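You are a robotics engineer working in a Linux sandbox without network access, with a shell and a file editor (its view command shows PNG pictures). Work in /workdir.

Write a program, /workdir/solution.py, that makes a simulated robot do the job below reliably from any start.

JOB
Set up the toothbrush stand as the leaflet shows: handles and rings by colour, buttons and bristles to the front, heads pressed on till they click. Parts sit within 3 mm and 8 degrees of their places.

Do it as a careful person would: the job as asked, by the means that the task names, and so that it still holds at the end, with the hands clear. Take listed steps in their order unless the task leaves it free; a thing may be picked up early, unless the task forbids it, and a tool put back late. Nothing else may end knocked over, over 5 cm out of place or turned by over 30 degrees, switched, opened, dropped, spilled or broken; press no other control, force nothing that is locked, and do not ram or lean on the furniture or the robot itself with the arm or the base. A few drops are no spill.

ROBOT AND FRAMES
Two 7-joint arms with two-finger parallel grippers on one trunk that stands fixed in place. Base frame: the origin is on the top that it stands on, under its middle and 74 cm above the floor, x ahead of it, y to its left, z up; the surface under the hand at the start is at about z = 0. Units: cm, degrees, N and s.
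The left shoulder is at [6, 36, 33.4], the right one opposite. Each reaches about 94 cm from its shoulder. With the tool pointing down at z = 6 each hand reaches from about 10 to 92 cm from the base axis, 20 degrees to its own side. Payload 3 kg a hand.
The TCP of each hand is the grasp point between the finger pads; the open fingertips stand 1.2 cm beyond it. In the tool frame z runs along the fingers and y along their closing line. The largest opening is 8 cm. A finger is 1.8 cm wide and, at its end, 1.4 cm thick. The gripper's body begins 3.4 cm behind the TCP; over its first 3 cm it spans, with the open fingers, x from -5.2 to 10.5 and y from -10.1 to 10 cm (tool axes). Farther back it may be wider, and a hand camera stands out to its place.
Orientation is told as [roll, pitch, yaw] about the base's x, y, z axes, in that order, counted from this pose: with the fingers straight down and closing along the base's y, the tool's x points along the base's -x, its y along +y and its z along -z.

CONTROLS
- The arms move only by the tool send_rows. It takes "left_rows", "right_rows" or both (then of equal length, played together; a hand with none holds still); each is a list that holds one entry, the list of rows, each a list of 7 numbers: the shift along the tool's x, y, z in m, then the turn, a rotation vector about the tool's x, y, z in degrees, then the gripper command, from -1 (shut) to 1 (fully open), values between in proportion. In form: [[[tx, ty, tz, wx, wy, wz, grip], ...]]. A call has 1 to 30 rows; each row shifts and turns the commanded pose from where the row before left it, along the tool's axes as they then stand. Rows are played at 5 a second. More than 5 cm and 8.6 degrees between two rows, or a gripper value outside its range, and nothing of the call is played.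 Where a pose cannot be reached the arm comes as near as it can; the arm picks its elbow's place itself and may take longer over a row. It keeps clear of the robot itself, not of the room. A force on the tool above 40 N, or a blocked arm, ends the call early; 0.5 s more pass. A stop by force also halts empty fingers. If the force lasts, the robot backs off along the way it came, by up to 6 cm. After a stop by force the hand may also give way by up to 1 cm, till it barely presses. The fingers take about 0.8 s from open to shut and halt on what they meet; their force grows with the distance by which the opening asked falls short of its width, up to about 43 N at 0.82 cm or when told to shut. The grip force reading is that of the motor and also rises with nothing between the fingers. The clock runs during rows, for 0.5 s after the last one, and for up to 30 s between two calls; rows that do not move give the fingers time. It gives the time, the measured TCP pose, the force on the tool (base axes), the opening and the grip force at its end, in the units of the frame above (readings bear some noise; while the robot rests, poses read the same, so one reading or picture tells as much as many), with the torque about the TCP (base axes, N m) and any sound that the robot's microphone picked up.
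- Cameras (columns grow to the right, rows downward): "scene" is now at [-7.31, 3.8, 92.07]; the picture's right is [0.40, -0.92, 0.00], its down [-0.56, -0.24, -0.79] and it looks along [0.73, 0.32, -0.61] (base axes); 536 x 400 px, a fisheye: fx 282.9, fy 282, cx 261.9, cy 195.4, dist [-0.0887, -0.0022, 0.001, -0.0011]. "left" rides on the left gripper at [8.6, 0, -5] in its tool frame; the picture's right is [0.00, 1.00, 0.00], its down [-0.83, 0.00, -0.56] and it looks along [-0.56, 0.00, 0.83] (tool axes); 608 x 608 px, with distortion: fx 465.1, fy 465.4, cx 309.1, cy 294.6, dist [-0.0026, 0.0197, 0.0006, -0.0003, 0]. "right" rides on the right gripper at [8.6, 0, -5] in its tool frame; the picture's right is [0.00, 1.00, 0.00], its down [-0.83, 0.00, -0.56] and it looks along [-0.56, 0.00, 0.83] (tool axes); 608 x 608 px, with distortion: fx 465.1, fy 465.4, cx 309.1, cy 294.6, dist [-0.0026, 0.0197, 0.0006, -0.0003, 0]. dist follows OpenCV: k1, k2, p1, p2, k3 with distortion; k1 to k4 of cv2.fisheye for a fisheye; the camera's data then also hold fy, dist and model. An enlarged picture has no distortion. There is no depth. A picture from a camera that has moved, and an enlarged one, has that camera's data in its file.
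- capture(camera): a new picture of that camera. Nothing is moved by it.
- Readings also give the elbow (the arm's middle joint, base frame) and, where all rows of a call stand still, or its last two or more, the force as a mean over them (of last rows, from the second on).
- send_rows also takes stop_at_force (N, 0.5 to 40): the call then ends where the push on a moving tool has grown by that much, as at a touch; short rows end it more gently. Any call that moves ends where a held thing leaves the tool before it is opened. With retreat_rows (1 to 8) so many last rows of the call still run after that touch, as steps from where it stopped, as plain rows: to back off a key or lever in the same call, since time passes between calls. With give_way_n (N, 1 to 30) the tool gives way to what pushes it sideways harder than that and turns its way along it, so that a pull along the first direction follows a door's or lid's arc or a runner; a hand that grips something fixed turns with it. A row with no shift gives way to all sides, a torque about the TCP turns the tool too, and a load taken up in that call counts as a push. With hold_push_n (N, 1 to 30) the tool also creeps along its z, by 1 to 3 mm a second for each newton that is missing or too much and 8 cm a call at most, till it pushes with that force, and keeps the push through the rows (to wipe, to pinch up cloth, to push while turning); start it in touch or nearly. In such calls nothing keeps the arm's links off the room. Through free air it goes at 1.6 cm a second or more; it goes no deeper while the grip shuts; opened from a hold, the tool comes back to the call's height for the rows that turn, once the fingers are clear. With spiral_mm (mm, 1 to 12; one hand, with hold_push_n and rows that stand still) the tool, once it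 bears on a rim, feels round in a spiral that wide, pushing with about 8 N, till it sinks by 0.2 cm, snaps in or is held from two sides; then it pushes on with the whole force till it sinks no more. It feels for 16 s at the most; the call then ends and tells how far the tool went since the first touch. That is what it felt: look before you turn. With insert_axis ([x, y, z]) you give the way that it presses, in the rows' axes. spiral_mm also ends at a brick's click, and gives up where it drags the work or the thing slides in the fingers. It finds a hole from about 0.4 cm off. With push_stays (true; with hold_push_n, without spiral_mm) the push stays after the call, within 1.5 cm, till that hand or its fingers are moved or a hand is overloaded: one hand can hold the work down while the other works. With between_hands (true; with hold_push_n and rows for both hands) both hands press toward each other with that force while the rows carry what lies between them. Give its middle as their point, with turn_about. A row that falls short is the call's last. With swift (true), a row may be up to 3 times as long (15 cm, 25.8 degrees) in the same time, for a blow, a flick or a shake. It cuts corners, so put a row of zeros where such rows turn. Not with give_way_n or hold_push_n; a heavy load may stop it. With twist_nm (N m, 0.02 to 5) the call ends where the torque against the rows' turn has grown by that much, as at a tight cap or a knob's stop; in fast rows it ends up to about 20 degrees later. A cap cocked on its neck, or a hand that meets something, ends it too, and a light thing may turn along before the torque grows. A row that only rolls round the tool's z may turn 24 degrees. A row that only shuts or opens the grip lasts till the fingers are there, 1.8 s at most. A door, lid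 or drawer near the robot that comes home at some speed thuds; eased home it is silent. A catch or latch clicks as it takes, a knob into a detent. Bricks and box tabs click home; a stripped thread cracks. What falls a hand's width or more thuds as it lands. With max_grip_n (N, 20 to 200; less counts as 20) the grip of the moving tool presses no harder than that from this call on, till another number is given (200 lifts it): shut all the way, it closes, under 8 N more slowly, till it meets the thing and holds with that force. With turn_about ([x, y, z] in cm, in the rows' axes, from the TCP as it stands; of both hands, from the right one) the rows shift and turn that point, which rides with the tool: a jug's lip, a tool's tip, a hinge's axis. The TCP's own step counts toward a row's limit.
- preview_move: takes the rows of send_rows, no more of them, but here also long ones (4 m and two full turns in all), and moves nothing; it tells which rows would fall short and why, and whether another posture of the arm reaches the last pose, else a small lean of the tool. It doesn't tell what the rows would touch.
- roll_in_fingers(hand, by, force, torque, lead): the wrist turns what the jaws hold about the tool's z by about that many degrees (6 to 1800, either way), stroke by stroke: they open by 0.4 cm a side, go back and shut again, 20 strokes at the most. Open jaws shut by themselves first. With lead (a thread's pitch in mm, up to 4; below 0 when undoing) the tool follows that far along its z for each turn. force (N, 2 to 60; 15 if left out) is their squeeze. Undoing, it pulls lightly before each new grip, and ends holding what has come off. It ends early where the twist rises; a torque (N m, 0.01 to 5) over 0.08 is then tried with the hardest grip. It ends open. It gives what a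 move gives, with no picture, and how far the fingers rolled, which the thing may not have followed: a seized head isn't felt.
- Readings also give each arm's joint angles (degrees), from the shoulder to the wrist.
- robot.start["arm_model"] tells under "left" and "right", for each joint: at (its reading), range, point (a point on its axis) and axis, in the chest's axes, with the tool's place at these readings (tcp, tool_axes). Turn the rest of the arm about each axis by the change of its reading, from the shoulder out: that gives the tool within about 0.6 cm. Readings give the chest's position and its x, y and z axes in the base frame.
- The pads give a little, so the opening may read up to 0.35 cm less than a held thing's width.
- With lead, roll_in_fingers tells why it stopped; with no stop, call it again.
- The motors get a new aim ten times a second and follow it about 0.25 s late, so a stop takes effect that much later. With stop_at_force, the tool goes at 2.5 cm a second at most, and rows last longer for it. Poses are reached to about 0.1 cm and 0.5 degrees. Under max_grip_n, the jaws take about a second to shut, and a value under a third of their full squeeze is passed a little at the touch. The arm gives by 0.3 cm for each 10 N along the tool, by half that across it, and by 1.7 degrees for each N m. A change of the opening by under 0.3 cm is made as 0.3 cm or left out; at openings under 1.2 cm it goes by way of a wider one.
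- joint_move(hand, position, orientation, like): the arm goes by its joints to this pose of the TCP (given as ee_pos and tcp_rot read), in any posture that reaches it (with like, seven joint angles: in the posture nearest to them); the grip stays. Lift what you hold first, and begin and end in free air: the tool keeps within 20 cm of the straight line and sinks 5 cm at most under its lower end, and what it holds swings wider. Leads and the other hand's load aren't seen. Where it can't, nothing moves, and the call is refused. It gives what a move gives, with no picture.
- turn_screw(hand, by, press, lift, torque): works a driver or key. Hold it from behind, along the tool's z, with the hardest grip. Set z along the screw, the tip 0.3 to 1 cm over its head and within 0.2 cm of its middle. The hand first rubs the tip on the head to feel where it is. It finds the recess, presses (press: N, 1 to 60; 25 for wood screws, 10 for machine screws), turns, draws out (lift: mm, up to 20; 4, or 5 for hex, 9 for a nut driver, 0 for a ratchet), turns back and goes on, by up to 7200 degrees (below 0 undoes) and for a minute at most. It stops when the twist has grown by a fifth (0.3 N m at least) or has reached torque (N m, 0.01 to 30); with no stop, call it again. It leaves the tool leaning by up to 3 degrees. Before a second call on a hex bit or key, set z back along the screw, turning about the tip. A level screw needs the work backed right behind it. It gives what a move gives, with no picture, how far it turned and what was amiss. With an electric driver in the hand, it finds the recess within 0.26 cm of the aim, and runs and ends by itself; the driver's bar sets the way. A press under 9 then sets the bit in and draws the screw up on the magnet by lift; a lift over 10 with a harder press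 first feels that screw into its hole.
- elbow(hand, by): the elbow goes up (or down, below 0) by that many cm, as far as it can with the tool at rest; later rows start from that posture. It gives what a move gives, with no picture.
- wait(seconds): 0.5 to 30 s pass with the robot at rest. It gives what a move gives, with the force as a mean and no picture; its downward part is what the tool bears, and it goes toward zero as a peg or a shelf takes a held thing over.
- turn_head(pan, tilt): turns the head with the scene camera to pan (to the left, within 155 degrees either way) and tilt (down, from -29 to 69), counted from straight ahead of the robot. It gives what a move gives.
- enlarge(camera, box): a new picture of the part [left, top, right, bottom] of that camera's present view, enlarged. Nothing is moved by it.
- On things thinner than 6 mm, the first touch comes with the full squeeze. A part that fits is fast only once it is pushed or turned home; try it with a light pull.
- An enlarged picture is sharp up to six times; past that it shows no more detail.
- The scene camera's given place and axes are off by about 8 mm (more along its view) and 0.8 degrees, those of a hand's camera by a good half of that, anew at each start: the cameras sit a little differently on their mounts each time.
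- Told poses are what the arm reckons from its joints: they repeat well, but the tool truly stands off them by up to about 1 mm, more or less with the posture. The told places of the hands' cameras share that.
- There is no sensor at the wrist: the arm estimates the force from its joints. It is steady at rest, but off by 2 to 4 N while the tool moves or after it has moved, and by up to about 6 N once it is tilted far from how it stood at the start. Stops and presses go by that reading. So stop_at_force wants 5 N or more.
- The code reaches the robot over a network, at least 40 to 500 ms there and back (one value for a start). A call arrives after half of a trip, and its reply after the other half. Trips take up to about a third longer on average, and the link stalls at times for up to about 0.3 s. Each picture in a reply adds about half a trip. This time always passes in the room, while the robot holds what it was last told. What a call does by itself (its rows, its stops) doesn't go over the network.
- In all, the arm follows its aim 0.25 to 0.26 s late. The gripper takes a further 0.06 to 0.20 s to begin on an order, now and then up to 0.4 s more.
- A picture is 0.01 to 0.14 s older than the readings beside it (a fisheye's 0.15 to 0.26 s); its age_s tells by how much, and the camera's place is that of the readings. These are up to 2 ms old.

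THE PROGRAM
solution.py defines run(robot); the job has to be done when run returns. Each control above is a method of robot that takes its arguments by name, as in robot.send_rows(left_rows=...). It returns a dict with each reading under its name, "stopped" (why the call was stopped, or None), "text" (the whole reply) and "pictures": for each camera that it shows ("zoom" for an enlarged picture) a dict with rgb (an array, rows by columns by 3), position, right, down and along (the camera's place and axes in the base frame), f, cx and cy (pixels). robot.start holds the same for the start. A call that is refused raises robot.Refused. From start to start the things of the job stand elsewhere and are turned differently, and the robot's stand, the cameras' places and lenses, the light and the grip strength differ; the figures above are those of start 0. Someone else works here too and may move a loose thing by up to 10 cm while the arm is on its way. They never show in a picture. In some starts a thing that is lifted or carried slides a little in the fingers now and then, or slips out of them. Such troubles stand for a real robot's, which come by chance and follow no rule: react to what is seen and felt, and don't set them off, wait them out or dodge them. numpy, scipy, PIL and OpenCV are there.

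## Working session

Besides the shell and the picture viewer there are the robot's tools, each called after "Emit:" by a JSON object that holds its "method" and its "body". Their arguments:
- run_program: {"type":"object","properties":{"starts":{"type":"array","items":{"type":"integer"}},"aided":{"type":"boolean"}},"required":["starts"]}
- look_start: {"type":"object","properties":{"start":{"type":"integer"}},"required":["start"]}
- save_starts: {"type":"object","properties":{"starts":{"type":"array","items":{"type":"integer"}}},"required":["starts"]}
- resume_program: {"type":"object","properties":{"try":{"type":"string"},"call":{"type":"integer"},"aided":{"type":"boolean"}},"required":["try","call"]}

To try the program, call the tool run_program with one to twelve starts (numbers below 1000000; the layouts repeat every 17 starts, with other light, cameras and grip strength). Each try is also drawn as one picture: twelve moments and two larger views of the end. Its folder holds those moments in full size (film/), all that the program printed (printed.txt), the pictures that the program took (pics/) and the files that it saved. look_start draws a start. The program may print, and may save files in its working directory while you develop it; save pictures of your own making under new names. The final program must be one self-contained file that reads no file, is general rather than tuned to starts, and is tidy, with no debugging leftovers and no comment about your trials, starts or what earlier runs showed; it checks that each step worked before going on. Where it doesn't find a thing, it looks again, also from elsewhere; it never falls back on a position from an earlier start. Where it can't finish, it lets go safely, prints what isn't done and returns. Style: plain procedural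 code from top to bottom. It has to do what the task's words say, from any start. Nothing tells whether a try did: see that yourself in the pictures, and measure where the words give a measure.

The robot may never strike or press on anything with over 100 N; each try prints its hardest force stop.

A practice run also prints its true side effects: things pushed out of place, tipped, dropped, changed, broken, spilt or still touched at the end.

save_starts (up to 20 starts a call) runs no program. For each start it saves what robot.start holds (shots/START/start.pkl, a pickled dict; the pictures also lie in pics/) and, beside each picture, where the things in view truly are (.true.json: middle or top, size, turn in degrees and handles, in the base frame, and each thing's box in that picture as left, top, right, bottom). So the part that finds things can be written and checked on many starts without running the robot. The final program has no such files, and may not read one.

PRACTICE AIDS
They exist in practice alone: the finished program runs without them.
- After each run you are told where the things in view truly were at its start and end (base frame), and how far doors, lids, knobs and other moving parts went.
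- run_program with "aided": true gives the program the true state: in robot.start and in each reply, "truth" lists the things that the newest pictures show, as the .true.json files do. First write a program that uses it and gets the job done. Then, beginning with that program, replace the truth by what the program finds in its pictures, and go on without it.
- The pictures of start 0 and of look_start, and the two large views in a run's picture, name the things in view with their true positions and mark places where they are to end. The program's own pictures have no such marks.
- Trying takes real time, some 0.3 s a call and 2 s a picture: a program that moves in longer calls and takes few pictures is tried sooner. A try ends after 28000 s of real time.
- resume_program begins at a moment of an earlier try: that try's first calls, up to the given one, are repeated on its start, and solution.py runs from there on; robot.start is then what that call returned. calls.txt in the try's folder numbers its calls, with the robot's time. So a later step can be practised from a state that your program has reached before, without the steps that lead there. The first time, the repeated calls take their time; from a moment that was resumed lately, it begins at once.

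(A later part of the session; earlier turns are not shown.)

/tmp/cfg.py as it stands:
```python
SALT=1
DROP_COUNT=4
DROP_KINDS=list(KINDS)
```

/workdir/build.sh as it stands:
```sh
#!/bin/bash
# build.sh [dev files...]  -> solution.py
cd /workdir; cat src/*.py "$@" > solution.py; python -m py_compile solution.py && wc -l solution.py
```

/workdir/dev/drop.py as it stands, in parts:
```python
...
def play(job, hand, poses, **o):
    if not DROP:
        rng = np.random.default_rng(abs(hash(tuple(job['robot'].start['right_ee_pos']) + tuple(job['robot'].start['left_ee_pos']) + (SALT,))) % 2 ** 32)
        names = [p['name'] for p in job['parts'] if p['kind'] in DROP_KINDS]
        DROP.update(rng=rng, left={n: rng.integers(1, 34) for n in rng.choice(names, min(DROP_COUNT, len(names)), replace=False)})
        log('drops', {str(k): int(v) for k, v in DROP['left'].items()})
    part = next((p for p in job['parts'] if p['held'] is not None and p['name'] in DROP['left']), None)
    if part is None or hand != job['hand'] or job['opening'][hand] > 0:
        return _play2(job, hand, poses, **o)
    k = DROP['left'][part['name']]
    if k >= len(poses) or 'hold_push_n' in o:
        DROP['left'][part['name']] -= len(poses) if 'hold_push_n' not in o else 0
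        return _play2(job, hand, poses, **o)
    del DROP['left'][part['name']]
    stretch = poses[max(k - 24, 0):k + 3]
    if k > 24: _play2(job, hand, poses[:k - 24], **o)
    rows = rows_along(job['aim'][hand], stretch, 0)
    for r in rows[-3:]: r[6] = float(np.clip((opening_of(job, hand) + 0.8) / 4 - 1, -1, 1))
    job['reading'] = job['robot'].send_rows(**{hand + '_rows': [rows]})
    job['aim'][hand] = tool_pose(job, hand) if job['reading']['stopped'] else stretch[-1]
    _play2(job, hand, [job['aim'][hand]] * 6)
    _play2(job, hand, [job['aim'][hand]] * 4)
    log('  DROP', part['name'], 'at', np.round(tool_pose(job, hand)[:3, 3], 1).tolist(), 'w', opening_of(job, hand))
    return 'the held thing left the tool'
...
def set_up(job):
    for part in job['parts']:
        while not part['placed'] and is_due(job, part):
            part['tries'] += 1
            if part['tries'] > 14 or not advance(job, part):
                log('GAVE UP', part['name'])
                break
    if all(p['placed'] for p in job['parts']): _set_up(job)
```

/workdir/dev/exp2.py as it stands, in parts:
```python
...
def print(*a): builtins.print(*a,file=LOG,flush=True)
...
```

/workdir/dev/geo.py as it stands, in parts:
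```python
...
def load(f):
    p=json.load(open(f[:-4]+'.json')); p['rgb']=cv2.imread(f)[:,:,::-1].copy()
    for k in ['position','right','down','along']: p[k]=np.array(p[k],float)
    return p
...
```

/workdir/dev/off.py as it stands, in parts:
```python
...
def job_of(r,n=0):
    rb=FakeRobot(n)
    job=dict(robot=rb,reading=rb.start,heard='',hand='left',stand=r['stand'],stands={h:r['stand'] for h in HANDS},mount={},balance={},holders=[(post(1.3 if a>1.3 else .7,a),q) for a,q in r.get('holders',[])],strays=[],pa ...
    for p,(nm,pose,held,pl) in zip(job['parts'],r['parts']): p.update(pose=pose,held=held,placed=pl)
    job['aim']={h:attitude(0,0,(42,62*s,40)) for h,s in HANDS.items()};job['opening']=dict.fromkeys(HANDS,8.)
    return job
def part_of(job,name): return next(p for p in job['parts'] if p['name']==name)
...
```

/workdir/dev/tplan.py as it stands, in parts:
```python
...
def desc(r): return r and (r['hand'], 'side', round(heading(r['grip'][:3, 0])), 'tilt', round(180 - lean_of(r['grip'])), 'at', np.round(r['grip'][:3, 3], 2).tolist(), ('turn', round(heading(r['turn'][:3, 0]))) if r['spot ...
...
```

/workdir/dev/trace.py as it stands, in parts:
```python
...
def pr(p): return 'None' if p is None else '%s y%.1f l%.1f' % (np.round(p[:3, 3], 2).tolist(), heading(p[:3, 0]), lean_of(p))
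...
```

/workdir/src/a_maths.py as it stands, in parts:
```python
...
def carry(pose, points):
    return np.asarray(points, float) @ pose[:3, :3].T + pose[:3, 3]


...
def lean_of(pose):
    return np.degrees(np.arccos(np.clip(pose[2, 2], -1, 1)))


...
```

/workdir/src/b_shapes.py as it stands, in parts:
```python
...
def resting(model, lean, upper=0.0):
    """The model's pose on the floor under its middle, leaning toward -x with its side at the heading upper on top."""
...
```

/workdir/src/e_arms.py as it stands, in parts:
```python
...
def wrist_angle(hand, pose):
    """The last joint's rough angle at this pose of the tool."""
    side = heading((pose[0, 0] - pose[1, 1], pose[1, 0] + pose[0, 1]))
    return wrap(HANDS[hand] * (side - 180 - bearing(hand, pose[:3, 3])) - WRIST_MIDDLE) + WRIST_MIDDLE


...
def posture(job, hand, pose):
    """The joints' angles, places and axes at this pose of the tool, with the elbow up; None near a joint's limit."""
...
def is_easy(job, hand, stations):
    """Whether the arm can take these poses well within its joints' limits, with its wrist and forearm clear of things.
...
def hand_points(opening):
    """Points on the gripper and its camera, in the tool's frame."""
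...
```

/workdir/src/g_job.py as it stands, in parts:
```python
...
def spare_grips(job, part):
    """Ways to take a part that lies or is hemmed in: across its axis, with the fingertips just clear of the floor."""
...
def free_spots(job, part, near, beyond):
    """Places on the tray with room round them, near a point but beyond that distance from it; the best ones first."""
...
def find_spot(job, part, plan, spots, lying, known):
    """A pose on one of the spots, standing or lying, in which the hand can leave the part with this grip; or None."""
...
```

```bash
cd /workdir && sed -i "s/^    for part in job\['parts'\]:$/    for part in job['parts'][:LAST]:/" dev/drop.py && printf "SALT=2\nDROP_COUNT=4\nDROP_KINDS=['floss','timer','pump','pot']\nLAST=6\n" > /tmp/cfg.py && sed -i 's/rng.integers(1, 34)/rng.integers(5, 22)/' dev/drop.py && ./build.sh dev/trace.py /tmp/cfg.py dev/drop.py
```

```text
1904 solution.py
```

Emit:
{"method": "run_program", "body": {"starts": [221,222,228,231,235,223,224,236], "aided": true}}

```text
start 221: the program ran to its end; ended at 731 s after 354 calls; force stops 0; side effects: none; picture: runs/019_start221/film.png
truly, at the start (base frame, cm): toothbrush handle middle [41.6, -25.5, 8.4], turned 90.0 degrees; marker ring middle [60.1, -18.0, 1.3], turned 90.0 degrees; travel cover middle [52.6, 23.0, 5.9], turned 90.0 degrees; toothbrush handle middle [41.6, -18.5, 8.4], turned 90.0 degrees; marker ring middle [60.1, -31.0, 1.3], turned 90.0 degrees; travel cover middle [52.6, 29.8, 5.9], turned 90.0 degrees; toothbrush handle middle [41.6, -32.5, 8.4], turned 90.0 degrees; marker ring middle [60.1, -24.5, 1.3], turned 90.0 degrees; travel cover middle [52.6, 36.6, 5.9], turned 90.0 degrees; rinsing cup middle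 [41.6, 24.0, 5.2], turned 90.0 degrees; rinsing cup middle [41.6, 35.0, 5.2], turned 90.0 degrees; toothpaste pump middle [61.6, 35.0, 7.7], turned 90.0 degrees; sand timer middle [60.6, 17.0, 5.2], turned 90.0 degrees; dental pick pot middle [60.6, 8.0, 4.1], turned 90.0 degrees; floss case middle [60.6, -3.0, 3.2], turned 90.0 degrees; brush head middle [51.7, -31.0, 4.4], turned 90.0 degrees
truly, at the end (base frame, cm): toothbrush handle middle [41.6, -25.5, 8.4], turned 90.0 degrees; marker ring middle [60.1, -18.0, 1.3], turned 90.0 degrees; travel cover middle [52.6, 23.0, 5.9], turned 90.0 degrees; toothbrush handle middle [41.6, -18.5, 8.4], turned 90.0 degrees; marker ring middle [60.1, -31.0, 1.3], turned 90.0 degrees; travel cover middle [52.6, 29.8, 5.9], turned 90.0 degrees; toothbrush handle middle [41.6, -32.5, 8.4], turned 90.0 degrees; marker ring middle [60.1, -24.5, 1.3], turned 90.0 degrees; travel cover middle [52.6, 36.6, 5.9], turned 90.0 degrees; rinsing cup middle [42.4, -8.5, 6.6], turned 90.0 degrees; rinsing cup middle [42.4, -0.9, 6.6], turned 90.0 degrees; toothpaste pump middle [42.4, 6.2, 9.1], turned 88.0 degrees; sand timer middle [48.7, 8.5, 6.6], turned 120.0 degrees; dental pick pot middle [48.6, 13.5, 5.5], turned 86.0 degrees; floss case middle [42.5, 12.9, 4.6], turned -90.0 degrees; brush head middle [51.7, -31.0, 4.4], turned 90.0 degrees
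Not done: red handle, green handle, blue handle, red ring, green ring, blue ring, red head, green head, blue head, red cover, green cover, blue cover

start 222: the program ran to its end; ended at 730 s after 372 calls; force stops 0; side effects: none; picture: runs/019_start222/film.png
truly, at the start (base frame, cm): toothbrush handle middle [41.6, -25.5, 8.4], turned 90.0 degrees; marker ring middle [60.1, -18.0, 1.3], turned 90.0 degrees; travel cover middle [52.6, 23.0, 5.9], turned 90.0 degrees; toothbrush handle middle [41.6, -18.5, 8.4], turned 90.0 degrees; marker ring middle [60.1, -31.0, 1.3], turned 90.0 degrees; travel cover middle [52.6, 29.8, 5.9], turned 90.0 degrees; toothbrush handle middle [41.6, -32.5, 8.4], turned 90.0 degrees; marker ring middle [60.1, -24.5, 1.3], turned 90.0 degrees; travel cover middle [52.6, 36.6, 5.9], turned 90.0 degrees; rinsing cup middle [41.6, 24.0, 5.2], turned 90.0 degrees; rinsing cup middle [41.6, 35.0, 5.2], turned 90.0 degrees; toothpaste pump middle [61.6, 35.0, 7.7], turned 90.0 degrees; sand timer middle [60.6, 17.0, 5.2], turned 90.0 degrees; dental pick pot middle [60.6, 8.0, 4.1], turned 90.0 degrees; floss case middle [60.6, -3.0, 3.2], turned 90.0 degrees; brush head middle [51.7, -31.0, 4.4], turned 90.0 degrees
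truly, at the end (base frame, cm): toothbrush handle middle [41.6, -25.5, 8.4], turned 90.0 degrees; marker ring middle [60.1, -18.0, 1.3], turned 90.0 degrees; travel cover middle [52.6, 23.0, 5.9], turned 90.0 degrees; toothbrush handle middle [41.6, -18.5, 8.4], turned 90.0 degrees; marker ring middle [60.1, -31.0, 1.3], turned 90.0 degrees; travel cover middle [52.6, 29.8, 5.9], turned 90.0 degrees; toothbrush handle middle [41.6, -32.5, 8.4], turned 90.0 degrees; marker ring middle [60.1, -24.5, 1.3], turned 90.0 degrees; travel cover middle [52.6, 36.6, 5.9], turned 90.0 degrees; rinsing cup middle [42.5, -8.5, 6.6], turned 142.0 degrees; rinsing cup middle [42.6, -1.0, 6.6], turned 90.0 degrees; toothpaste pump middle [42.5, 6.2, 9.1], turned -135.0 degrees; sand timer middle [48.7, 8.5, 6.6], turned -156.0 degrees; dental pick pot middle [48.7, 13.5, 5.5], turned 92.0 degrees; floss case middle [42.5, 12.8, 4.6], turned 89.0 degrees; brush head middle [51.7, -31.0, 4.4], turned 90.0 degrees
Not done: red handle, green handle, blue handle, red ring, green ring, blue ring, red head, green head, blue head, red cover, green cover, blue cover

start 228: the program ran to its end; ended at 579 s after 334 calls; force stops 0; side effects: none; picture: runs/019_start228/film.png
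truly, at the start (base frame, cm): toothbrush handle middle [41.6, -35.5, 8.4], turned 90.0 degrees; marker ring middle [60.1, -28.0, 1.3], turned 90.0 degrees; travel cover middle [52.6, 13.0, 5.9], turned 90.0 degrees; toothbrush handle middle [41.6, -28.5, 8.4], turned 90.0 degrees; marker ring middle [60.1, -41.0, 1.3], turned 90.0 degrees; travel cover middle [52.6, 19.8, 5.9], turned 90.0 degrees; toothbrush handle middle [41.6, -42.5, 8.4], turned 90.0 degrees; marker ring middle [60.1, -34.5, 1.3], turned 90.0 degrees; travel cover middle [52.6, 26.6, 5.9], turned 90.0 degrees; rinsing cup middle [41.6, 14.0, 5.2], turned 90.0 degrees; rinsing cup middle [41.6, 25.0, 5.2], turned 90.0 degrees; toothpaste pump middle [61.6, 25.0, 7.7], turned 90.0 degrees; sand timer middle [60.6, 7.0, 5.2], turned 90.0 degrees; dental pick pot middle [60.6, -2.0, 4.1], turned 90.0 degrees; floss case middle [60.6, -13.0, 3.2], turned 90.0 degrees; brush head middle [51.7, -41.0, 4.4], turned 90.0 degrees
truly, at the end (base frame, cm): toothbrush handle middle [41.6, -35.5, 8.4], turned 90.0 degrees; marker ring middle [60.1, -28.0, 1.3], turned 90.0 degrees; travel cover middle [52.6, 13.0, 5.9], turned 90.0 degrees; toothbrush handle middle [41.6, -28.5, 8.4], turned 90.0 degrees; marker ring middle [60.1, -41.0, 1.3], turned 90.0 degrees; travel cover middle [52.6, 19.8, 5.9], turned 90.0 degrees; toothbrush handle middle [41.6, -42.5, 8.4], turned 90.0 degrees; marker ring middle [60.1, -34.5, 1.3], turned 90.0 degrees; travel cover middle [52.6, 26.6, 5.9], turned 90.0 degrees; rinsing cup middle [42.6, -18.6, 6.6], turned 105.0 degrees; rinsing cup middle [42.6, -10.9, 6.6], turned 105.0 degrees; toothpaste pump middle [42.5, -3.8, 9.1], turned 91.0 degrees; sand timer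 middle [48.7, -1.5, 6.6], turned 135.0 degrees; dental pick pot middle [48.7, 3.5, 5.5], turned -43.0 degrees; floss case middle [42.5, 2.8, 4.6], turned 89.0 degrees; brush head middle [51.7, -41.0, 4.4], turned 90.0 degrees
Not done: red handle, green handle, blue handle, red ring, green ring, blue ring, red head, green head, blue head, red cover, green cover, blue cover

start 231: the program ran to its end; ended at 519 s after 305 calls; force stops 1, the hardest at 40 N; side effects: none; picture: runs/019_start231/film.png
truly, at the start (base frame, cm): toothbrush handle middle [41.6, -15.5, 8.4], turned 90.0 degrees; marker ring middle [60.1, -8.0, 1.3], turned 90.0 degrees; travel cover middle [52.6, 33.0, 5.9], turned 90.0 degrees; toothbrush handle middle [41.6, -8.5, 8.4], turned 90.0 degrees; marker ring middle [60.1, -21.0, 1.3], turned 90.0 degrees; travel cover middle [52.6, 39.8, 5.9], turned 90.0 degrees; toothbrush handle middle [41.6, -22.5, 8.4], turned 90.0 degrees; marker ring middle [60.1, -14.5, 1.3], turned 90.0 degrees; travel cover middle [52.6, 46.6, 5.9], turned 90.0 degrees; rinsing cup middle [41.6, 34.0, 5.2], turned 90.0 degrees; rinsing cup middle [41.6, 45.0, 5.2], turned 90.0 degrees; toothpaste pump middle [61.6, 45.0, 7.7], turned 90.0 degrees; sand timer middle [60.6, 27.0, 5.2], turned 90.0 degrees; dental pick pot middle [60.6, 18.0, 4.1], turned 90.0 degrees; floss case middle [60.6, 7.0, 3.2], turned 90.0 degrees; brush head middle [51.7, -21.0, 4.4], turned 90.0 degrees
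truly, at the end (base frame, cm): toothbrush handle middle [41.6, -15.5, 8.4], turned 90.0 degrees; marker ring middle [60.1, -8.0, 1.3], turned 90.0 degrees; travel cover middle [52.6, 33.0, 5.9], turned 90.0 degrees; toothbrush handle middle [41.6, -8.5, 8.4], turned 90.0 degrees; marker ring middle [60.1, -21.0, 1.3], turned 90.0 degrees; travel cover middle [52.6, 39.8, 5.9], turned 90.0 degrees; toothbrush handle middle [41.6, -22.5, 8.4], turned 90.0 degrees; marker ring middle [60.1, -14.5, 1.3], turned 90.0 degrees; travel cover middle [52.6, 46.6, 5.9], turned 90.0 degrees; rinsing cup middle [42.5, 1.5, 6.6], turned 75.0 degrees; rinsing cup middle [42.5, 9.0, 6.6], turned 90.0 degrees; toothpaste pump middle [42.5, 16.1, 9.1], turned 88.0 degrees; sand timer middle [48.6, 18.4, 6.6], turned -172.0 degrees; dental pick pot middle [48.7, 23.4, 5.5], turned 90.0 degrees; floss case middle [42.4, 22.8, 4.6], turned 90.0 degrees; brush head middle [51.7, -21.0, 4.4], turned 90.0 degrees
Not done: red handle, green handle, blue handle, red ring, green ring, blue ring, red head, green head, blue head, red cover, green cover, blue cover

start 235: the program ran to its end; ended at 920 s after 528 calls; force stops 0; side effects: none; picture: runs/019_start235/film.png
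truly, at the start (base frame, cm): toothbrush handle middle [18.5, -12.1, 8.4], turned 45.0 degrees; travel cover middle [60.5, 14.4, 5.9], turned 45.0 degrees; toothbrush handle middle [23.4, -7.1, 8.4], turned 45.0 degrees; travel cover middle [65.3, 19.2, 5.9], turned 45.0 degrees; toothbrush handle middle [13.5, -17.0, 8.4], turned 45.0 degrees; travel cover middle [70.2, 24.0, 5.9], turned 45.0 degrees; rinsing cup middle [53.5, 22.9, 5.2], turned 45.0 degrees; rinsing cup middle [61.2, 30.7, 5.2], turned 45.0 degrees; toothpaste pump middle [75.4, 16.5, 7.7], turned 45.0 degrees; sand timer middle [61.9, 4.5, 5.2], turned 45.0 degrees; dental pick pot middle [55.6, -1.9, 4.1], turned 45.0 degrees; floss case middle [47.8, -9.6, 3.2], turned 45.0 degrees; brush head middle [21.7, -23.1, 4.4], turned 45.0 degrees; brush head middle [26.3, -18.5, 4.4], turned 45.0 degrees; teal t-shirt middle [77.2, 41.1, 3.2], its own corners (two of the hem, then the upper outer ends) [[82.5, 47.0, 0.1], [78.0, 41.3, 0.1], [66.8, 44.6, 0.1], [86.6, 39.5, 0.1]], the middle of its top edge [69.7, 36.8, 0.5], 21% lying open; toothbrush board middle [45.0, 0.3, 1.3], turned 45.0 degrees
truly, at the end (base frame, cm): toothbrush handle middle [18.5, -12.1, 8.4], turned 45.0 degrees; marker ring middle [36.8, -19.9, 1.3], turned 45.0 degrees; travel cover middle [60.5, 14.4, 5.9], turned 45.0 degrees; toothbrush handle middle [23.4, -7.1, 8.4], turned 45.0 degrees; marker ring middle [27.6, -29.1, 1.3], turned 45.0 degrees; travel cover middle [65.3, 19.2, 5.9], turned 45.0 degrees; toothbrush handle middle [13.5, -17.0, 8.4], turned 45.0 degrees; marker ring middle [32.2, -24.5, 1.3], turned 45.0 degrees; travel cover middle [70.2, 24.0, 5.9], turned 45.0 degrees; rinsing cup middle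 [31.2, -0.7, 6.6], turned 15.0 degrees; rinsing cup middle [36.5, 4.6, 6.6], turned -101.0 degrees; toothpaste pump middle [41.5, 9.7, 9.1], turned -2.0 degrees; sand timer middle [47.5, 6.9, 6.6], turned 30.0 degrees; dental pick pot middle [53.1, -3.8, 2.5], turned -70.0 degrees; floss case middle [46.1, 14.3, 4.6], turned -135.0 degrees; brush head middle [21.7, -23.1, 4.4], turned 45.0 degrees
Not done: pot, red handle, green handle, blue handle, red ring, green ring, blue ring, red head, green head, blue head, red cover, green cover, blue cover

start 223: the program ran to its end; ended at 753 s after 418 calls; force stops 0; side effects: none; picture: runs/019_start223/film.png
truly, at the start (base frame, cm): toothbrush handle middle [41.6, -25.5, 8.4], turned 90.0 degrees; marker ring middle [60.1, -18.0, 1.3], turned 90.0 degrees; travel cover middle [52.6, 23.0, 5.9], turned 90.0 degrees; toothbrush handle middle [41.6, -18.5, 8.4], turned 90.0 degrees; marker ring middle [60.1, -31.0, 1.3], turned 90.0 degrees; travel cover middle [52.6, 29.8, 5.9], turned 90.0 degrees; toothbrush handle middle [41.6, -32.5, 8.4], turned 90.0 degrees; marker ring middle [60.1, -24.5, 1.3], turned 90.0 degrees; travel cover middle [52.6, 36.6, 5.9], turned 90.0 degrees; rinsing cup middle [41.6, 24.0, 5.2], turned 90.0 degrees; rinsing cup middle [41.6, 35.0, 5.2], turned 90.0 degrees; toothpaste pump middle [61.6, 35.0, 7.7], turned 90.0 degrees; sand timer middle [60.6, 17.0, 5.2], turned 90.0 degrees; dental pick pot middle [60.6, 8.0, 4.1], turned 90.0 degrees; floss case middle [60.6, -3.0, 3.2], turned 90.0 degrees; brush head middle [51.7, -31.0, 4.4], turned 90.0 degrees
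truly, at the end (base frame, cm): toothbrush handle middle [41.6, -25.5, 8.4], turned 90.0 degrees; marker ring middle [60.1, -18.0, 1.3], turned 90.0 degrees; travel cover middle [52.6, 23.0, 5.9], turned 90.0 degrees; toothbrush handle middle [41.6, -18.5, 8.4], turned 90.0 degrees; marker ring middle [60.1, -31.0, 1.3], turned 90.0 degrees; travel cover middle [52.6, 29.8, 5.9], turned 90.0 degrees; toothbrush handle middle [41.6, -32.5, 8.4], turned 90.0 degrees; marker ring middle [60.1, -24.5, 1.3], turned 90.0 degrees; travel cover middle [52.6, 36.6, 5.9], turned 90.0 degrees; rinsing cup middle [42.6, -8.5, 6.6], turned 90.0 degrees; rinsing cup middle [42.5, -1.0, 6.6], turned 90.0 degrees; toothpaste pump middle [42.4, 6.2, 9.1], turned 90.0 degrees; sand timer middle [48.8, 8.4, 6.6], turned 110.0 degrees; dental pick pot middle [48.7, 13.5, 5.5], turned -175.0 degrees; floss case middle [42.5, 12.8, 4.6], turned 90.0 degrees; brush head middle [51.7, -31.0, 4.4], turned 90.0 degrees
Not done: red handle, green handle, blue handle, red ring, green ring, blue ring, red head, green head, blue head, red cover, green cover, blue cover

start 224: the program ran to its end; ended at 669 s after 389 calls; force stops 0; side effects: none; picture: runs/019_start224/film.png
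truly, at the start (base frame, cm): toothbrush handle middle [41.6, -25.5, 8.4], turned 90.0 degrees; marker ring middle [60.1, -18.0, 1.3], turned 90.0 degrees; travel cover middle [52.6, 23.0, 5.9], turned 90.0 degrees; toothbrush handle middle [41.6, -18.5, 8.4], turned 90.0 degrees; marker ring middle [60.1, -31.0, 1.3], turned 90.0 degrees; travel cover middle [52.6, 29.8, 5.9], turned 90.0 degrees; toothbrush handle middle [41.6, -32.5, 8.4], turned 90.0 degrees; marker ring middle [60.1, -24.5, 1.3], turned 90.0 degrees; travel cover middle [52.6, 36.6, 5.9], turned 90.0 degrees; rinsing cup middle [41.6, 24.0, 5.2], turned 90.0 degrees; rinsing cup middle [41.6, 35.0, 5.2], turned 90.0 degrees; toothpaste pump middle [61.6, 35.0, 7.7], turned 90.0 degrees; sand timer middle [60.6, 17.0, 5.2], turned 90.0 degrees; dental pick pot middle [60.6, 8.0, 4.1], turned 90.0 degrees; floss case middle [60.6, -3.0, 3.2], turned 90.0 degrees; brush head middle [51.7, -31.0, 4.4], turned 90.0 degrees
truly, at the end (base frame, cm): toothbrush handle middle [41.6, -25.5, 8.4], turned 90.0 degrees; marker ring middle [60.1, -18.0, 1.3], turned 90.0 degrees; travel cover middle [52.6, 23.0, 5.9], turned 90.0 degrees; toothbrush handle middle [41.6, -18.5, 8.4], turned 90.0 degrees; marker ring middle [60.1, -31.0, 1.3], turned 90.0 degrees; travel cover middle [52.6, 29.8, 5.9], turned 90.0 degrees; toothbrush handle middle [41.6, -32.5, 8.4], turned 90.0 degrees; marker ring middle [60.1, -24.5, 1.3], turned 90.0 degrees; travel cover middle [52.6, 36.6, 5.9], turned 90.0 degrees; rinsing cup middle [42.4, -8.5, 6.6], turned 89.0 degrees; rinsing cup middle [42.6, -0.9, 6.6], turned 91.0 degrees; toothpaste pump middle [42.4, 6.2, 9.1], turned 91.0 degrees; sand timer middle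 [48.8, 8.4, 6.6], turned 157.0 degrees; dental pick pot middle [48.6, 13.4, 5.5], turned -54.0 degrees; floss case middle [42.5, 12.8, 4.6], turned 90.0 degrees; brush head middle [51.7, -31.0, 4.4], turned 90.0 degrees
Not done: red handle, green handle, blue handle, red ring, green ring, blue ring, red head, green head, blue head, red cover, green cover, blue cover

start 236: the program ran to its end; ended at 671 s after 370 calls; force stops 0; side effects: none; picture: runs/019_start236/film.png
truly, at the start (base frame, cm): toothbrush handle middle [18.5, -12.1, 8.4], turned 45.0 degrees; travel cover middle [60.5, 14.4, 5.9], turned 45.0 degrees; toothbrush handle middle [23.4, -7.1, 8.4], turned 45.0 degrees; travel cover middle [65.3, 19.2, 5.9], turned 45.0 degrees; toothbrush handle middle [13.5, -17.0, 8.4], turned 45.0 degrees; travel cover middle [70.1, 24.0, 5.9], turned 45.0 degrees; rinsing cup middle [53.5, 22.9, 5.2], turned 45.0 degrees; rinsing cup middle [61.2, 30.7, 5.2], turned 45.0 degrees; toothpaste pump middle [75.4, 16.5, 7.7], turned 45.0 degrees; sand timer middle [61.9, 4.5, 5.2], turned 45.0 degrees; dental pick pot middle [55.6, -1.8, 4.1], turned 45.0 degrees; floss case middle [47.8, -9.6, 3.2], turned 45.0 degrees; brush head middle [21.7, -23.1, 4.4], turned 45.0 degrees; brush head middle [26.3, -18.5, 4.4], turned 45.0 degrees; brush head middle [30.9, -13.9, 4.4], turned 45.0 degrees; toothbrush stand middle [41.1, 4.2, 2.8], turned 45.0 degrees
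truly, at the end (base frame, cm): toothbrush handle middle [18.5, -12.1, 8.4], turned 45.0 degrees; marker ring middle [36.8, -19.9, 1.3], turned 45.0 degrees; travel cover middle [60.5, 14.4, 5.9], turned 45.0 degrees; toothbrush handle middle [23.4, -7.1, 8.4], turned 45.0 degrees; marker ring middle [27.6, -29.1, 1.3], turned 45.0 degrees; travel cover middle [65.3, 19.2, 5.9], turned 45.0 degrees; toothbrush handle middle [13.5, -17.0, 8.4], turned 45.0 degrees; marker ring middle [32.2, -24.5, 1.3], turned 45.0 degrees; travel cover middle [70.1, 24.0, 5.9], turned 45.0 degrees; rinsing cup middle [31.2, -0.7, 6.6], turned 15.0 degrees; rinsing cup middle [36.5, 4.6, 6.6], turned 45.0 degrees; toothpaste pump middle [41.4, 9.7, 9.1], turned 145.0 degrees; sand timer middle [47.4, 6.8, 6.6], turned -19.0 degrees; dental pick pot middle [51.1, 10.4, 5.5], turned 45.0 degrees; floss case middle [46.1, 14.3, 4.6], turned 45.0 degrees; brush head middle [21.7, -23.1, 4.4], turned 45.0 degrees
Not done: red handle, green handle, blue handle, red ring, green ring, blue ring, red head, green head, blue head, red cover, green cover, blue cover
```

```bash
cd /workdir; python dev/dsum.py 019 | cut -c1-260; grep -n -E "above 40|40 N" -B8 -A6 runs/019_start231/log.txt | cut -c1-230
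```

```text
## 221  731.1 e
   floss: DROP[52.6,4.5,10.5] | chkF S(l93.7) | t90->l90 setdown | t38->l0 setdown | t0 ok
   pump: DROP[54.3,18.3,23.7] | chkF S(l0.0) | t0 ok
   pot: DROP[48.7,13.5,11.2] | chkF S(l0.0) | STR t0 ok
   timer: DROP[48.8,8.5,12.4] | ok S(l0.3)
## 222  729.6 e
   first cup: pickF | chkF S(l0.1) | STR t0 ok
   floss: DROP[42.6,12.8,9.7] | chkF S(l1.7) | t0 ok
   pump: STR t0 DROP[49.5,12.4,19.9] | chkF S(l89.8) | t60->l0 setdown | STR t0 ok
   pot: DROP[48.9,13.6,11.2] | chkF S(l0.1) | STR t0 ok
   timer: DROP[48.7,8.4,16.2] | chkF S(l0.1) | t0 ok
## 223  753.0 e
   floss: DROP[52.6,4.5,10.5] | chkF S(l0.3) | t0 pickF | chkF S(l0.1) | t0 ok
   pump: STR t0 DROP[58.2,25.2,21.4] | chkF S(l0.1) | t0 ok
   pot: DROP[48.7,13.5,11.2] | chkF S(l90.5) | t75->l90 setdown | t45->l0 setdown | t0 ok
   timer: DROP[48.7,8.5,16.0] | chkF S(l77.2) | t75->l0 setdown | t0 ok
## 224  668.7 e
   floss: DROP[42.4,12.8,9.6] | chkF S(l0.0) | t0 ok
   pump: DROP[56.3,21.7,23.7] | chkF S(l0.1) | t0 ok
   pot: STR t0 DROP[48.7,13.6,11.2] | chkF S(l89.3) | t82->l90 setdown | t45->l0 setdown | t0 ok
   timer: DROP[54.8,12.2,13.8] | chkF S(l0.1) | t0 ok
## 228  578.7 e
   floss: DROP[52.4,-5.8,10.4] | chkF S(l0.5) | t0 ok
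   pump: DROP[56.0,11.6,23.6] | chkF S(l0.0) | t0 ok
   pot: DROP[50.4,2.7,11.3] | chkF S(l88.8) | t45->l0 setdown | STR t0 ok
   timer: DROP[48.7,-1.6,11.6] ok
## 231  518.7 e
   floss: DROP[42.5,22.9,9.7] | ok S(l0.1)
   pump: DROP[56.8,32.0,23.8] | chkF S(l0.1) | t0 ok
   pot: DROP[54.7,20.9,9.5] | chkF S(l0.1) | STR t0 ok
   timer: DROP[48.7,18.6,16.2] | chkF S(l0.0) | t0 ok
## 235  920.0 e
   second cup: pickF | chkF S(l0.1) | t0 ok
   floss: DROP[48.4,-5.8,7.8] | chkF S(l0.0) | STR t0 ok
   pump: DROP[62.0,11.2,23.6] | chkF S(l0.1) | t0 ok
   pot: DROP[51.8,8.8,11.2] | chkF S(l89.8) | STR t90->l90 setdown | t68->l90 setdown | t68->l90 setdown | t68->l90 setdown | t68->l90 setdown | t68->l90 setdown | t68->l90 setdown | t68->l90 setdown | t68->l90 setdown | t68->l90 setdown | t68->l90 setdown | t
   timer: DROP[47.3,6.8,12.6] | ok S(l0.3)
## 236  670.7 e
   floss: DROP[46.3,14.4,9.7] | chkF S(l0.0) | t0 ok
   pump: DROP[50.7,9.5,19.8] | chkF S(l89.7) | t52->l0 setdown | STR t0 ok
   pot: DROP[51.2,10.4,11.0] | ok S(l0.1)
   timer: DROP[52.0,6.6,18.4] | chkF S(l89.5) | t105->l90 setdown | t52->l0 setdown | t0 ok
55- 282.5 == pump AGAIN
56- 282.5   plan ('left', 'side', 30, 'tilt', 0, 'at', [0.0, 0.0, 10.9], ('turn', 0)) 2.8s
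57- 306.0   look#35 [58.64, 35.44, 0.97] y-0.7 l0.1 0.82 | T [-0.0, -0.0, -0.1] y88.0 l0
58- 310.8     mv l [58.62, 35.45, 11.87] err [0.06, 0.03, -0.02] F [3.4, -0.7, 2.4] w 5.6 [-23, 18, 23, 132, -13, 32, -141] ['stop_at_force']  
59- 310.8   pre#36 [0.01, -0.01, 0.0] 0.82
60- 314.9   pick True w 3.51
61- 320.9   held#37 [0.02, -0.01, -0.0] [-0.4, -0.1, 0.0] 0.82 w 3.51  | T [-0.1, -0.0, -0.1] y88.0 l0
62- 320.9   seat [42.54, 16.17, 2.36] y0.0 l0.0 
63: 325.1     mv l [42.53, 16.15, 13.2] err [0.05, 0.01, 0.06] F [3.7, 2.2, -0.5] w 3.51 [-11, 1, 39, 153, -1, 26, -121] ['stop_at_force'] stopped in row 9 (left hand): the force on the tool passed its limit at 40 N (the readings 
64- 328.5   LOSE pump 0.82
65- 328.5   check#38 True [0.01, -0.01, 0.04] yaw -0.0 lean 0.2 0.80 | T [-0.0, -0.1, -0.1] y88.0 l0
66- 328.5 == pot 
67- 328.5   plan ('left', 'side', 30, 'tilt', 0, 'at', [0.0, 0.0, 5.3], ('turn', 0)) 5.2s
68- 340.2   look#39 [60.61, 18.05, 0.96] y0.0 l0.1 0.83 | T [-0.0, -0.1, -0.1] y90.0 l0
69- 344.4     mv l [60.61, 18.06, 6.26] err [-0.0, -0.0, 0.08] F [1.9, 0.8, 0.9] w 5.22 [-7, 33, 24, 120, -25, 32, -115] ['stop_at_force']  
```

```bash
cd /workdir && grep -h -o "stopped in row[^\[]*" runs/01[6-9]_*/log.txt | sed 's/row [0-9]*//; s/(left hand)//; s/(right hand)//' | cut -c1-70 | sort | uniq -c | sort -rn | head; grep -n "pot AGAIN" -A14 runs/019_start235/log.txt | sed -n 12,75p | grep -v "    mv" | cut -c1-200; grep -h STRAIGHTEN runs/019_*/log.txt | cut -c1-200
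```

```text
    144 stopped in  : the force on the tool changed by as much as was asked; t
      7 stopped in  : the held thing left the tool; the commanded pose is now 
      2 stopped in  : the arm was blocked (forearm on something outside); the 
      1 stopped in  : the force on the tool passed its limit at 40 N (the read
      1 stopped in  : the arm was blocked (upper arm on something outside); th
108- 560.6   pre#53 [-0.01, 0.03, 0.02] 0.83
109- 564.3   pick True w 2.98
110- 564.3   SET DOWN pot
111- 571.8   held#54 [0.02, 0.17, 0.06] [-0.3, 0.1, 0.0] 0.76 w 2.98  | T [-0.2, 0.0, -0.2] y-72.0 l89
113: 578.8 == pot AGAIN
114- 578.8   plan ('left', 'side', -9, 'tilt', 68, 'at', [-0.0, -0.0, 3.2], ('spot', '[56.08, -2.75, 2.48] y109.8 l90.0')) 4.6s
115- 588.6   look#55 [55.92, -2.44, 2.64] y109.0 l90.0 0.81 | T [-0.1, 0.1, -0.1] y-72.0 l89
117- 592.6   pre#56 [0.04, 0.02, 0.02] 0.82
118- 596.2   pick True w 3.0
119- 596.2   SET DOWN pot
120- 597.3   held#57 [0.06, 0.04, 0.09] [0.0, -0.3, -0.0] 0.75 w 3.0  | T [-0.1, 0.0, -0.1] y-71.0 l89
122: 604.2 == pot AGAIN
123- 604.2   plan ('left', 'side', -9, 'tilt', 68, 'at', [0.0, 0.0, 3.2], ('spot', '[56.08, -2.75, 2.48] y109.8 l90.0')) 4.7s
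124- 613.7   look#58 [56.17, -3.19, 2.66] y110.9 l90.1 0.80 | T [-0.1, -0.0, -0.2] y-71.0 l89
126- 617.8   pre#59 [0.02, 0.01, 0.01] 0.80
127- 621.4   pick True w 2.98
128- 621.4   SET DOWN pot
129- 622.4   held#60 [-0.06, 0.05, -0.04] [-0.2, 0.1, 0.0] 0.74 w 2.98  | T [-0.1, 0.1, -0.2] y-71.0 l89
131: 629.4 == pot AGAIN
132- 629.4   plan ('left', 'side', -9, 'tilt', 68, 'at', [0.0, 0.0, 3.2], ('spot', '[56.08, -2.75, 2.48] y109.8 l90.0')) 4.3s
133- 638.5   look#61 [55.94, -2.37, 2.63] y108.6 l89.9 0.81 | T [-0.0, 0.0, -0.1] y-71.0 l89
135- 642.7   pre#62 [0.03, 0.01, -0.01] 0.81
136- 646.5   pick True w 3.0
137- 646.5   SET DOWN pot
138- 647.7   held#63 [-0.02, 0.03, -0.04] [-0.4, -0.0, 0.0] 0.74 w 3.0  | T [-0.1, -0.0, -0.2] y-71.0 l89
140: 654.6 == pot AGAIN
141- 654.6   plan ('left', 'side', -9, 'tilt', 68, 'at', [0.0, 0.0, 3.2], ('spot', '[56.08, -2.75, 2.48] y109.8 l90.0')) 4.4s
142- 663.7   look#64 [56.04, -2.59, 2.62] y109.3 l89.9 0.82 | T [-0.0, -0.0, -0.1] y-70.0 l89
144- 668.0   pre#65 [0.03, -0.01, 0.01] 0.81
145- 671.6   pick True w 2.98
146- 671.6   SET DOWN pot
147- 672.7   held#66 [-0.01, 0.04, 0.03] [-0.1, -0.1, 0.0] 0.75 w 2.98  | T [-0.0, 0.0, -0.2] y-71.0 l89
149: 679.6 == pot AGAIN
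150- 679.6   plan ('left', 'side', -9, 'tilt', 68, 'at', [0.0, 0.0, 3.2], ('spot', '[56.08, -2.75, 2.48] y109.8 l90.0')) 4.5s
151- 688.8   look#67 [56.27, -3.1, 2.67] y111.4 l90.3 0.79 | T [-0.1, 0.1, -0.2] y-71.0 l89
153- 692.8   pre#68 [0.04, 0.04, -0.03] 0.81
154- 696.5   pick True w 3.0
155- 696.5   SET DOWN pot
156- 697.5   held#69 [0.03, 0.04, 0.02] [0.1, -0.2, -0.0] 0.74 w 3.0  | T [-0.1, 0.0, -0.2] y-71.0 l89
158: 704.5 == pot AGAIN
159- 704.5   plan ('left', 'side', -9, 'tilt', 68, 'at', [0.0, 0.0, 3.2], ('spot', '[56.08, -2.75, 2.48] y109.8 l90.0')) 4.5s
160- 714.1   look#70 [56.22, -3.3, 2.65] y109.8 l90.0 0.80 | T [-0.0, -0.0, -0.2] y-71.0 l89
161- 717.7   look#71 [56.24, -3.27, 2.65] y110.9 l90.1 0.81 | T [-0.0, -0.0, -0.1] y-71.0 l89
163- 721.7   pre#72 [0.01, -0.0, -0.0] 0.81
164- 725.3   pick True w 3.0
165- 725.3   SET DOWN pot
166- 726.5   held#73 [-0.02, 0.02, -0.06] [-0.2, -0.1, 0.0] 0.74 w 3.0  | T [-0.1, 0.1, -0.2] y-71.0 l89
168: 733.6 == pot AGAIN
169- 733.6   plan ('left', 'side', -9, 'tilt', 68, 'at', [0.0, 0.0, 3.2], ('spot', '[56.08, -2.75, 2.48] y109.8 l90.0')) 4.6s
170- 743.2   look#74 [55.98, -2.5, 2.64] y109.4 l90.0 0.81 | T [-0.1, 0.1, -0.1] y-71.0 l89
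 630.0   STRAIGHTEN left [-32.0, -27.0, 62.0, 141.0, 29.0, 55.0, 28.0] -> [25.0, -20.0, 7.0, 130.0, 3.0, 70.0, -47.0]
 199.7   STRAIGHTEN left [-37.0, -61.0, 58.0, 156.0, 51.0, 76.0, 10.0] -> [-13.0, -47.0, 29.0, 144.0, 22.0, 80.0, -66.0]
 383.2   STRAIGHTEN left [-32.0, 19.0, 59.0, 148.0, -36.0, 28.0, -33.0] -> [-1.0, -26.0, 29.0, 131.0, 13.0, 72.0, -56.0]
 502.0   STRAIGHTEN left [-58.0, 7.0, 51.0, 148.0, 53.0, 70.0, -150.0] -> [-20.0, -39.0, 29.0, 140.0, 18.0, 76.0, -62.0]
 600.1   STRAIGHTEN left [-20.0, -20.0, 52.0, 142.0, 20.0, 52.0, 35.0] -> [-0.0, -23.0, 29.0, 129.0, 11.0, 71.0, -54.0]
 345.8   STRAIGHTEN left [-40.0, 24.0, 65.0, 147.0, -47.0, 31.0, -114.0] -> [27.0, -22.0, 5.0, 132.0, 2.0, 71.0, -46.0]
 416.0   STRAIGHTEN left [-37.0, 2.0, 76.0, 141.0, -4.0, 39.0, -108.0] -> [34.0, -16.0, 4.0, 126.0, 2.0, 70.0, -46.0]
 499.5   STRAIGHTEN right [-36.0, 65.0, 61.0, 116.0, -23.0, 19.0, -68.0] -> [28.0, 16.0, 2.0, 88.0, -0.0, 77.0, -45.0]
 389.9   STRAIGHTEN left [-30.0, -12.0, 51.0, 137.0, 12.0, 52.0, 40.0] -> [17.0, -15.0, 5.0, 124.0, 1.0, 70.0, -46.0]
 322.1   STRAIGHTEN right [-22.0, -13.0, 61.0, 135.0, 14.0, 52.0, 39.0] -> [28.0, -14.0, 11.0, 123.0, 3.0, 70.0, -47.0]
 551.3   STRAIGHTEN left [-28.0, -9.0, 62.0, 133.0, 10.0, 52.0, 42.0] -> [27.0, -11.0, 7.0, 121.0, 2.0, 70.0, -46.0]
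 387.4   STRAIGHTEN left [-59.0, 66.0, 73.0, 106.0, -16.0, 80.0, -110.0] -> [5.0, -6.0, 7.0, 116.0, 0.0, 70.0, -46.0]
```

```bash
cd /workdir && cat > /tmp/t1.py <<'EOF'
exec(open('/workdir/dev/tplan.py').read().split('def one')[0])
L=pickle.load(open('/workdir/runs/019_start235/looks.pkl','rb'))
job=job_of(L[57]);p=part_of(job,'pot');print(pr(p['pose']),p['pose'][:3,2])
spots=free_spots(job,p,p['pose'][:3,3],0);print(np.round(spots))
for k,plan in enumerate(spare_grips(job,p)):
    h=plan['hand'];t=p['pose']@plan['grip']
    if 180-lean_of(plan['grip'])<64 and plan['grip'][2,3]>4:
        rest=resting(p['model'],0,0);a=posture(job,h,t)
        print(k,desc(dict(plan,spot=np.eye(4)))[:7],is_easy(job,h,[t]),round(wrist_angle(h,t)),None if a is None else np.round(a[0]),round(carry(rest@plan['grip'],hand_points(3.2))[:,2].min(),2), find_spot(job,p,plan,spots,False,{}) is not None)
EOF
python /tmp/t1.py | head -60
```

```text
[56.08, -2.75, 2.48] yaw 109.8 lean 90.0 [-9.41116177e-01 -3.38083335e-01  6.12323400e-17]
[[ 57.  -4.   1.]
 [ 53.  -4.   1.]
 [ 53.  -8.   1.]
 [ 49.  -8.   1.]
 [ 49. -12.   1.]
 [ 45. -12.   1.]
 [ 45. -16.   1.]
 [ 57.  24.   1.]
 [ 53.  24.   1.]
 [ 57.  28.   1.]
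 [ 61.  28.   1.]
 [ 61.  32.   1.]]
24 ('left', 'side', -24, 'tilt', 45, 'at', [1.08, -0.17, 5.3]) False -125 [ 46.  41.   6. 108. -71.  55. -59.] 0.85 True
25 ('left', 'side', -24, 'tilt', 45, 'at', [1.08, -0.17, 5.9]) False -124 [ 47.  41.   6. 109. -71.  55. -59.] 1.45 True
26 ('left', 'side', -24, 'tilt', 45, 'at', [1.08, -0.17, 4.9]) False -125 [ 46.  42.   6. 108. -71.  54. -59.] 0.45 True
35 ('left', 'side', -24, 'tilt', 38, 'at', [1.04, -0.16, 5.3]) False -126 [ 48.  42.   6. 109. -78.  59. -53.] 2.33 True
36 ('left', 'side', -24, 'tilt', 38, 'at', [1.04, -0.16, 5.9]) False -125 [ 49.  42.   6. 109. -78.  59. -53.] 2.93 True
37 ('left', 'side', -24, 'tilt', 38, 'at', [1.04, -0.16, 4.9]) False -126 [ 48.  43.   6. 109. -79.  59. -53.] 1.93 True
55 ('right', 'side', -24, 'tilt', 45, 'at', [1.08, -0.17, 5.9]) False -158 None 1.45 True
56 ('right', 'side', -24, 'tilt', 45, 'at', [1.08, -0.17, 5.3]) False -159 None 0.85 True
57 ('right', 'side', -24, 'tilt', 45, 'at', [1.08, -0.17, 4.9]) False -159 None 0.45 True
74 ('right', 'side', -24, 'tilt', 38, 'at', [1.04, -0.16, 5.9]) False -157 None 2.93 True
75 ('right', 'side', -24, 'tilt', 38, 'at', [1.04, -0.16, 5.3]) False -157 None 2.33 True
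76 ('right', 'side', -24, 'tilt', 38, 'at', [1.04, -0.16, 4.9]) False -158 None 1.93 True
```

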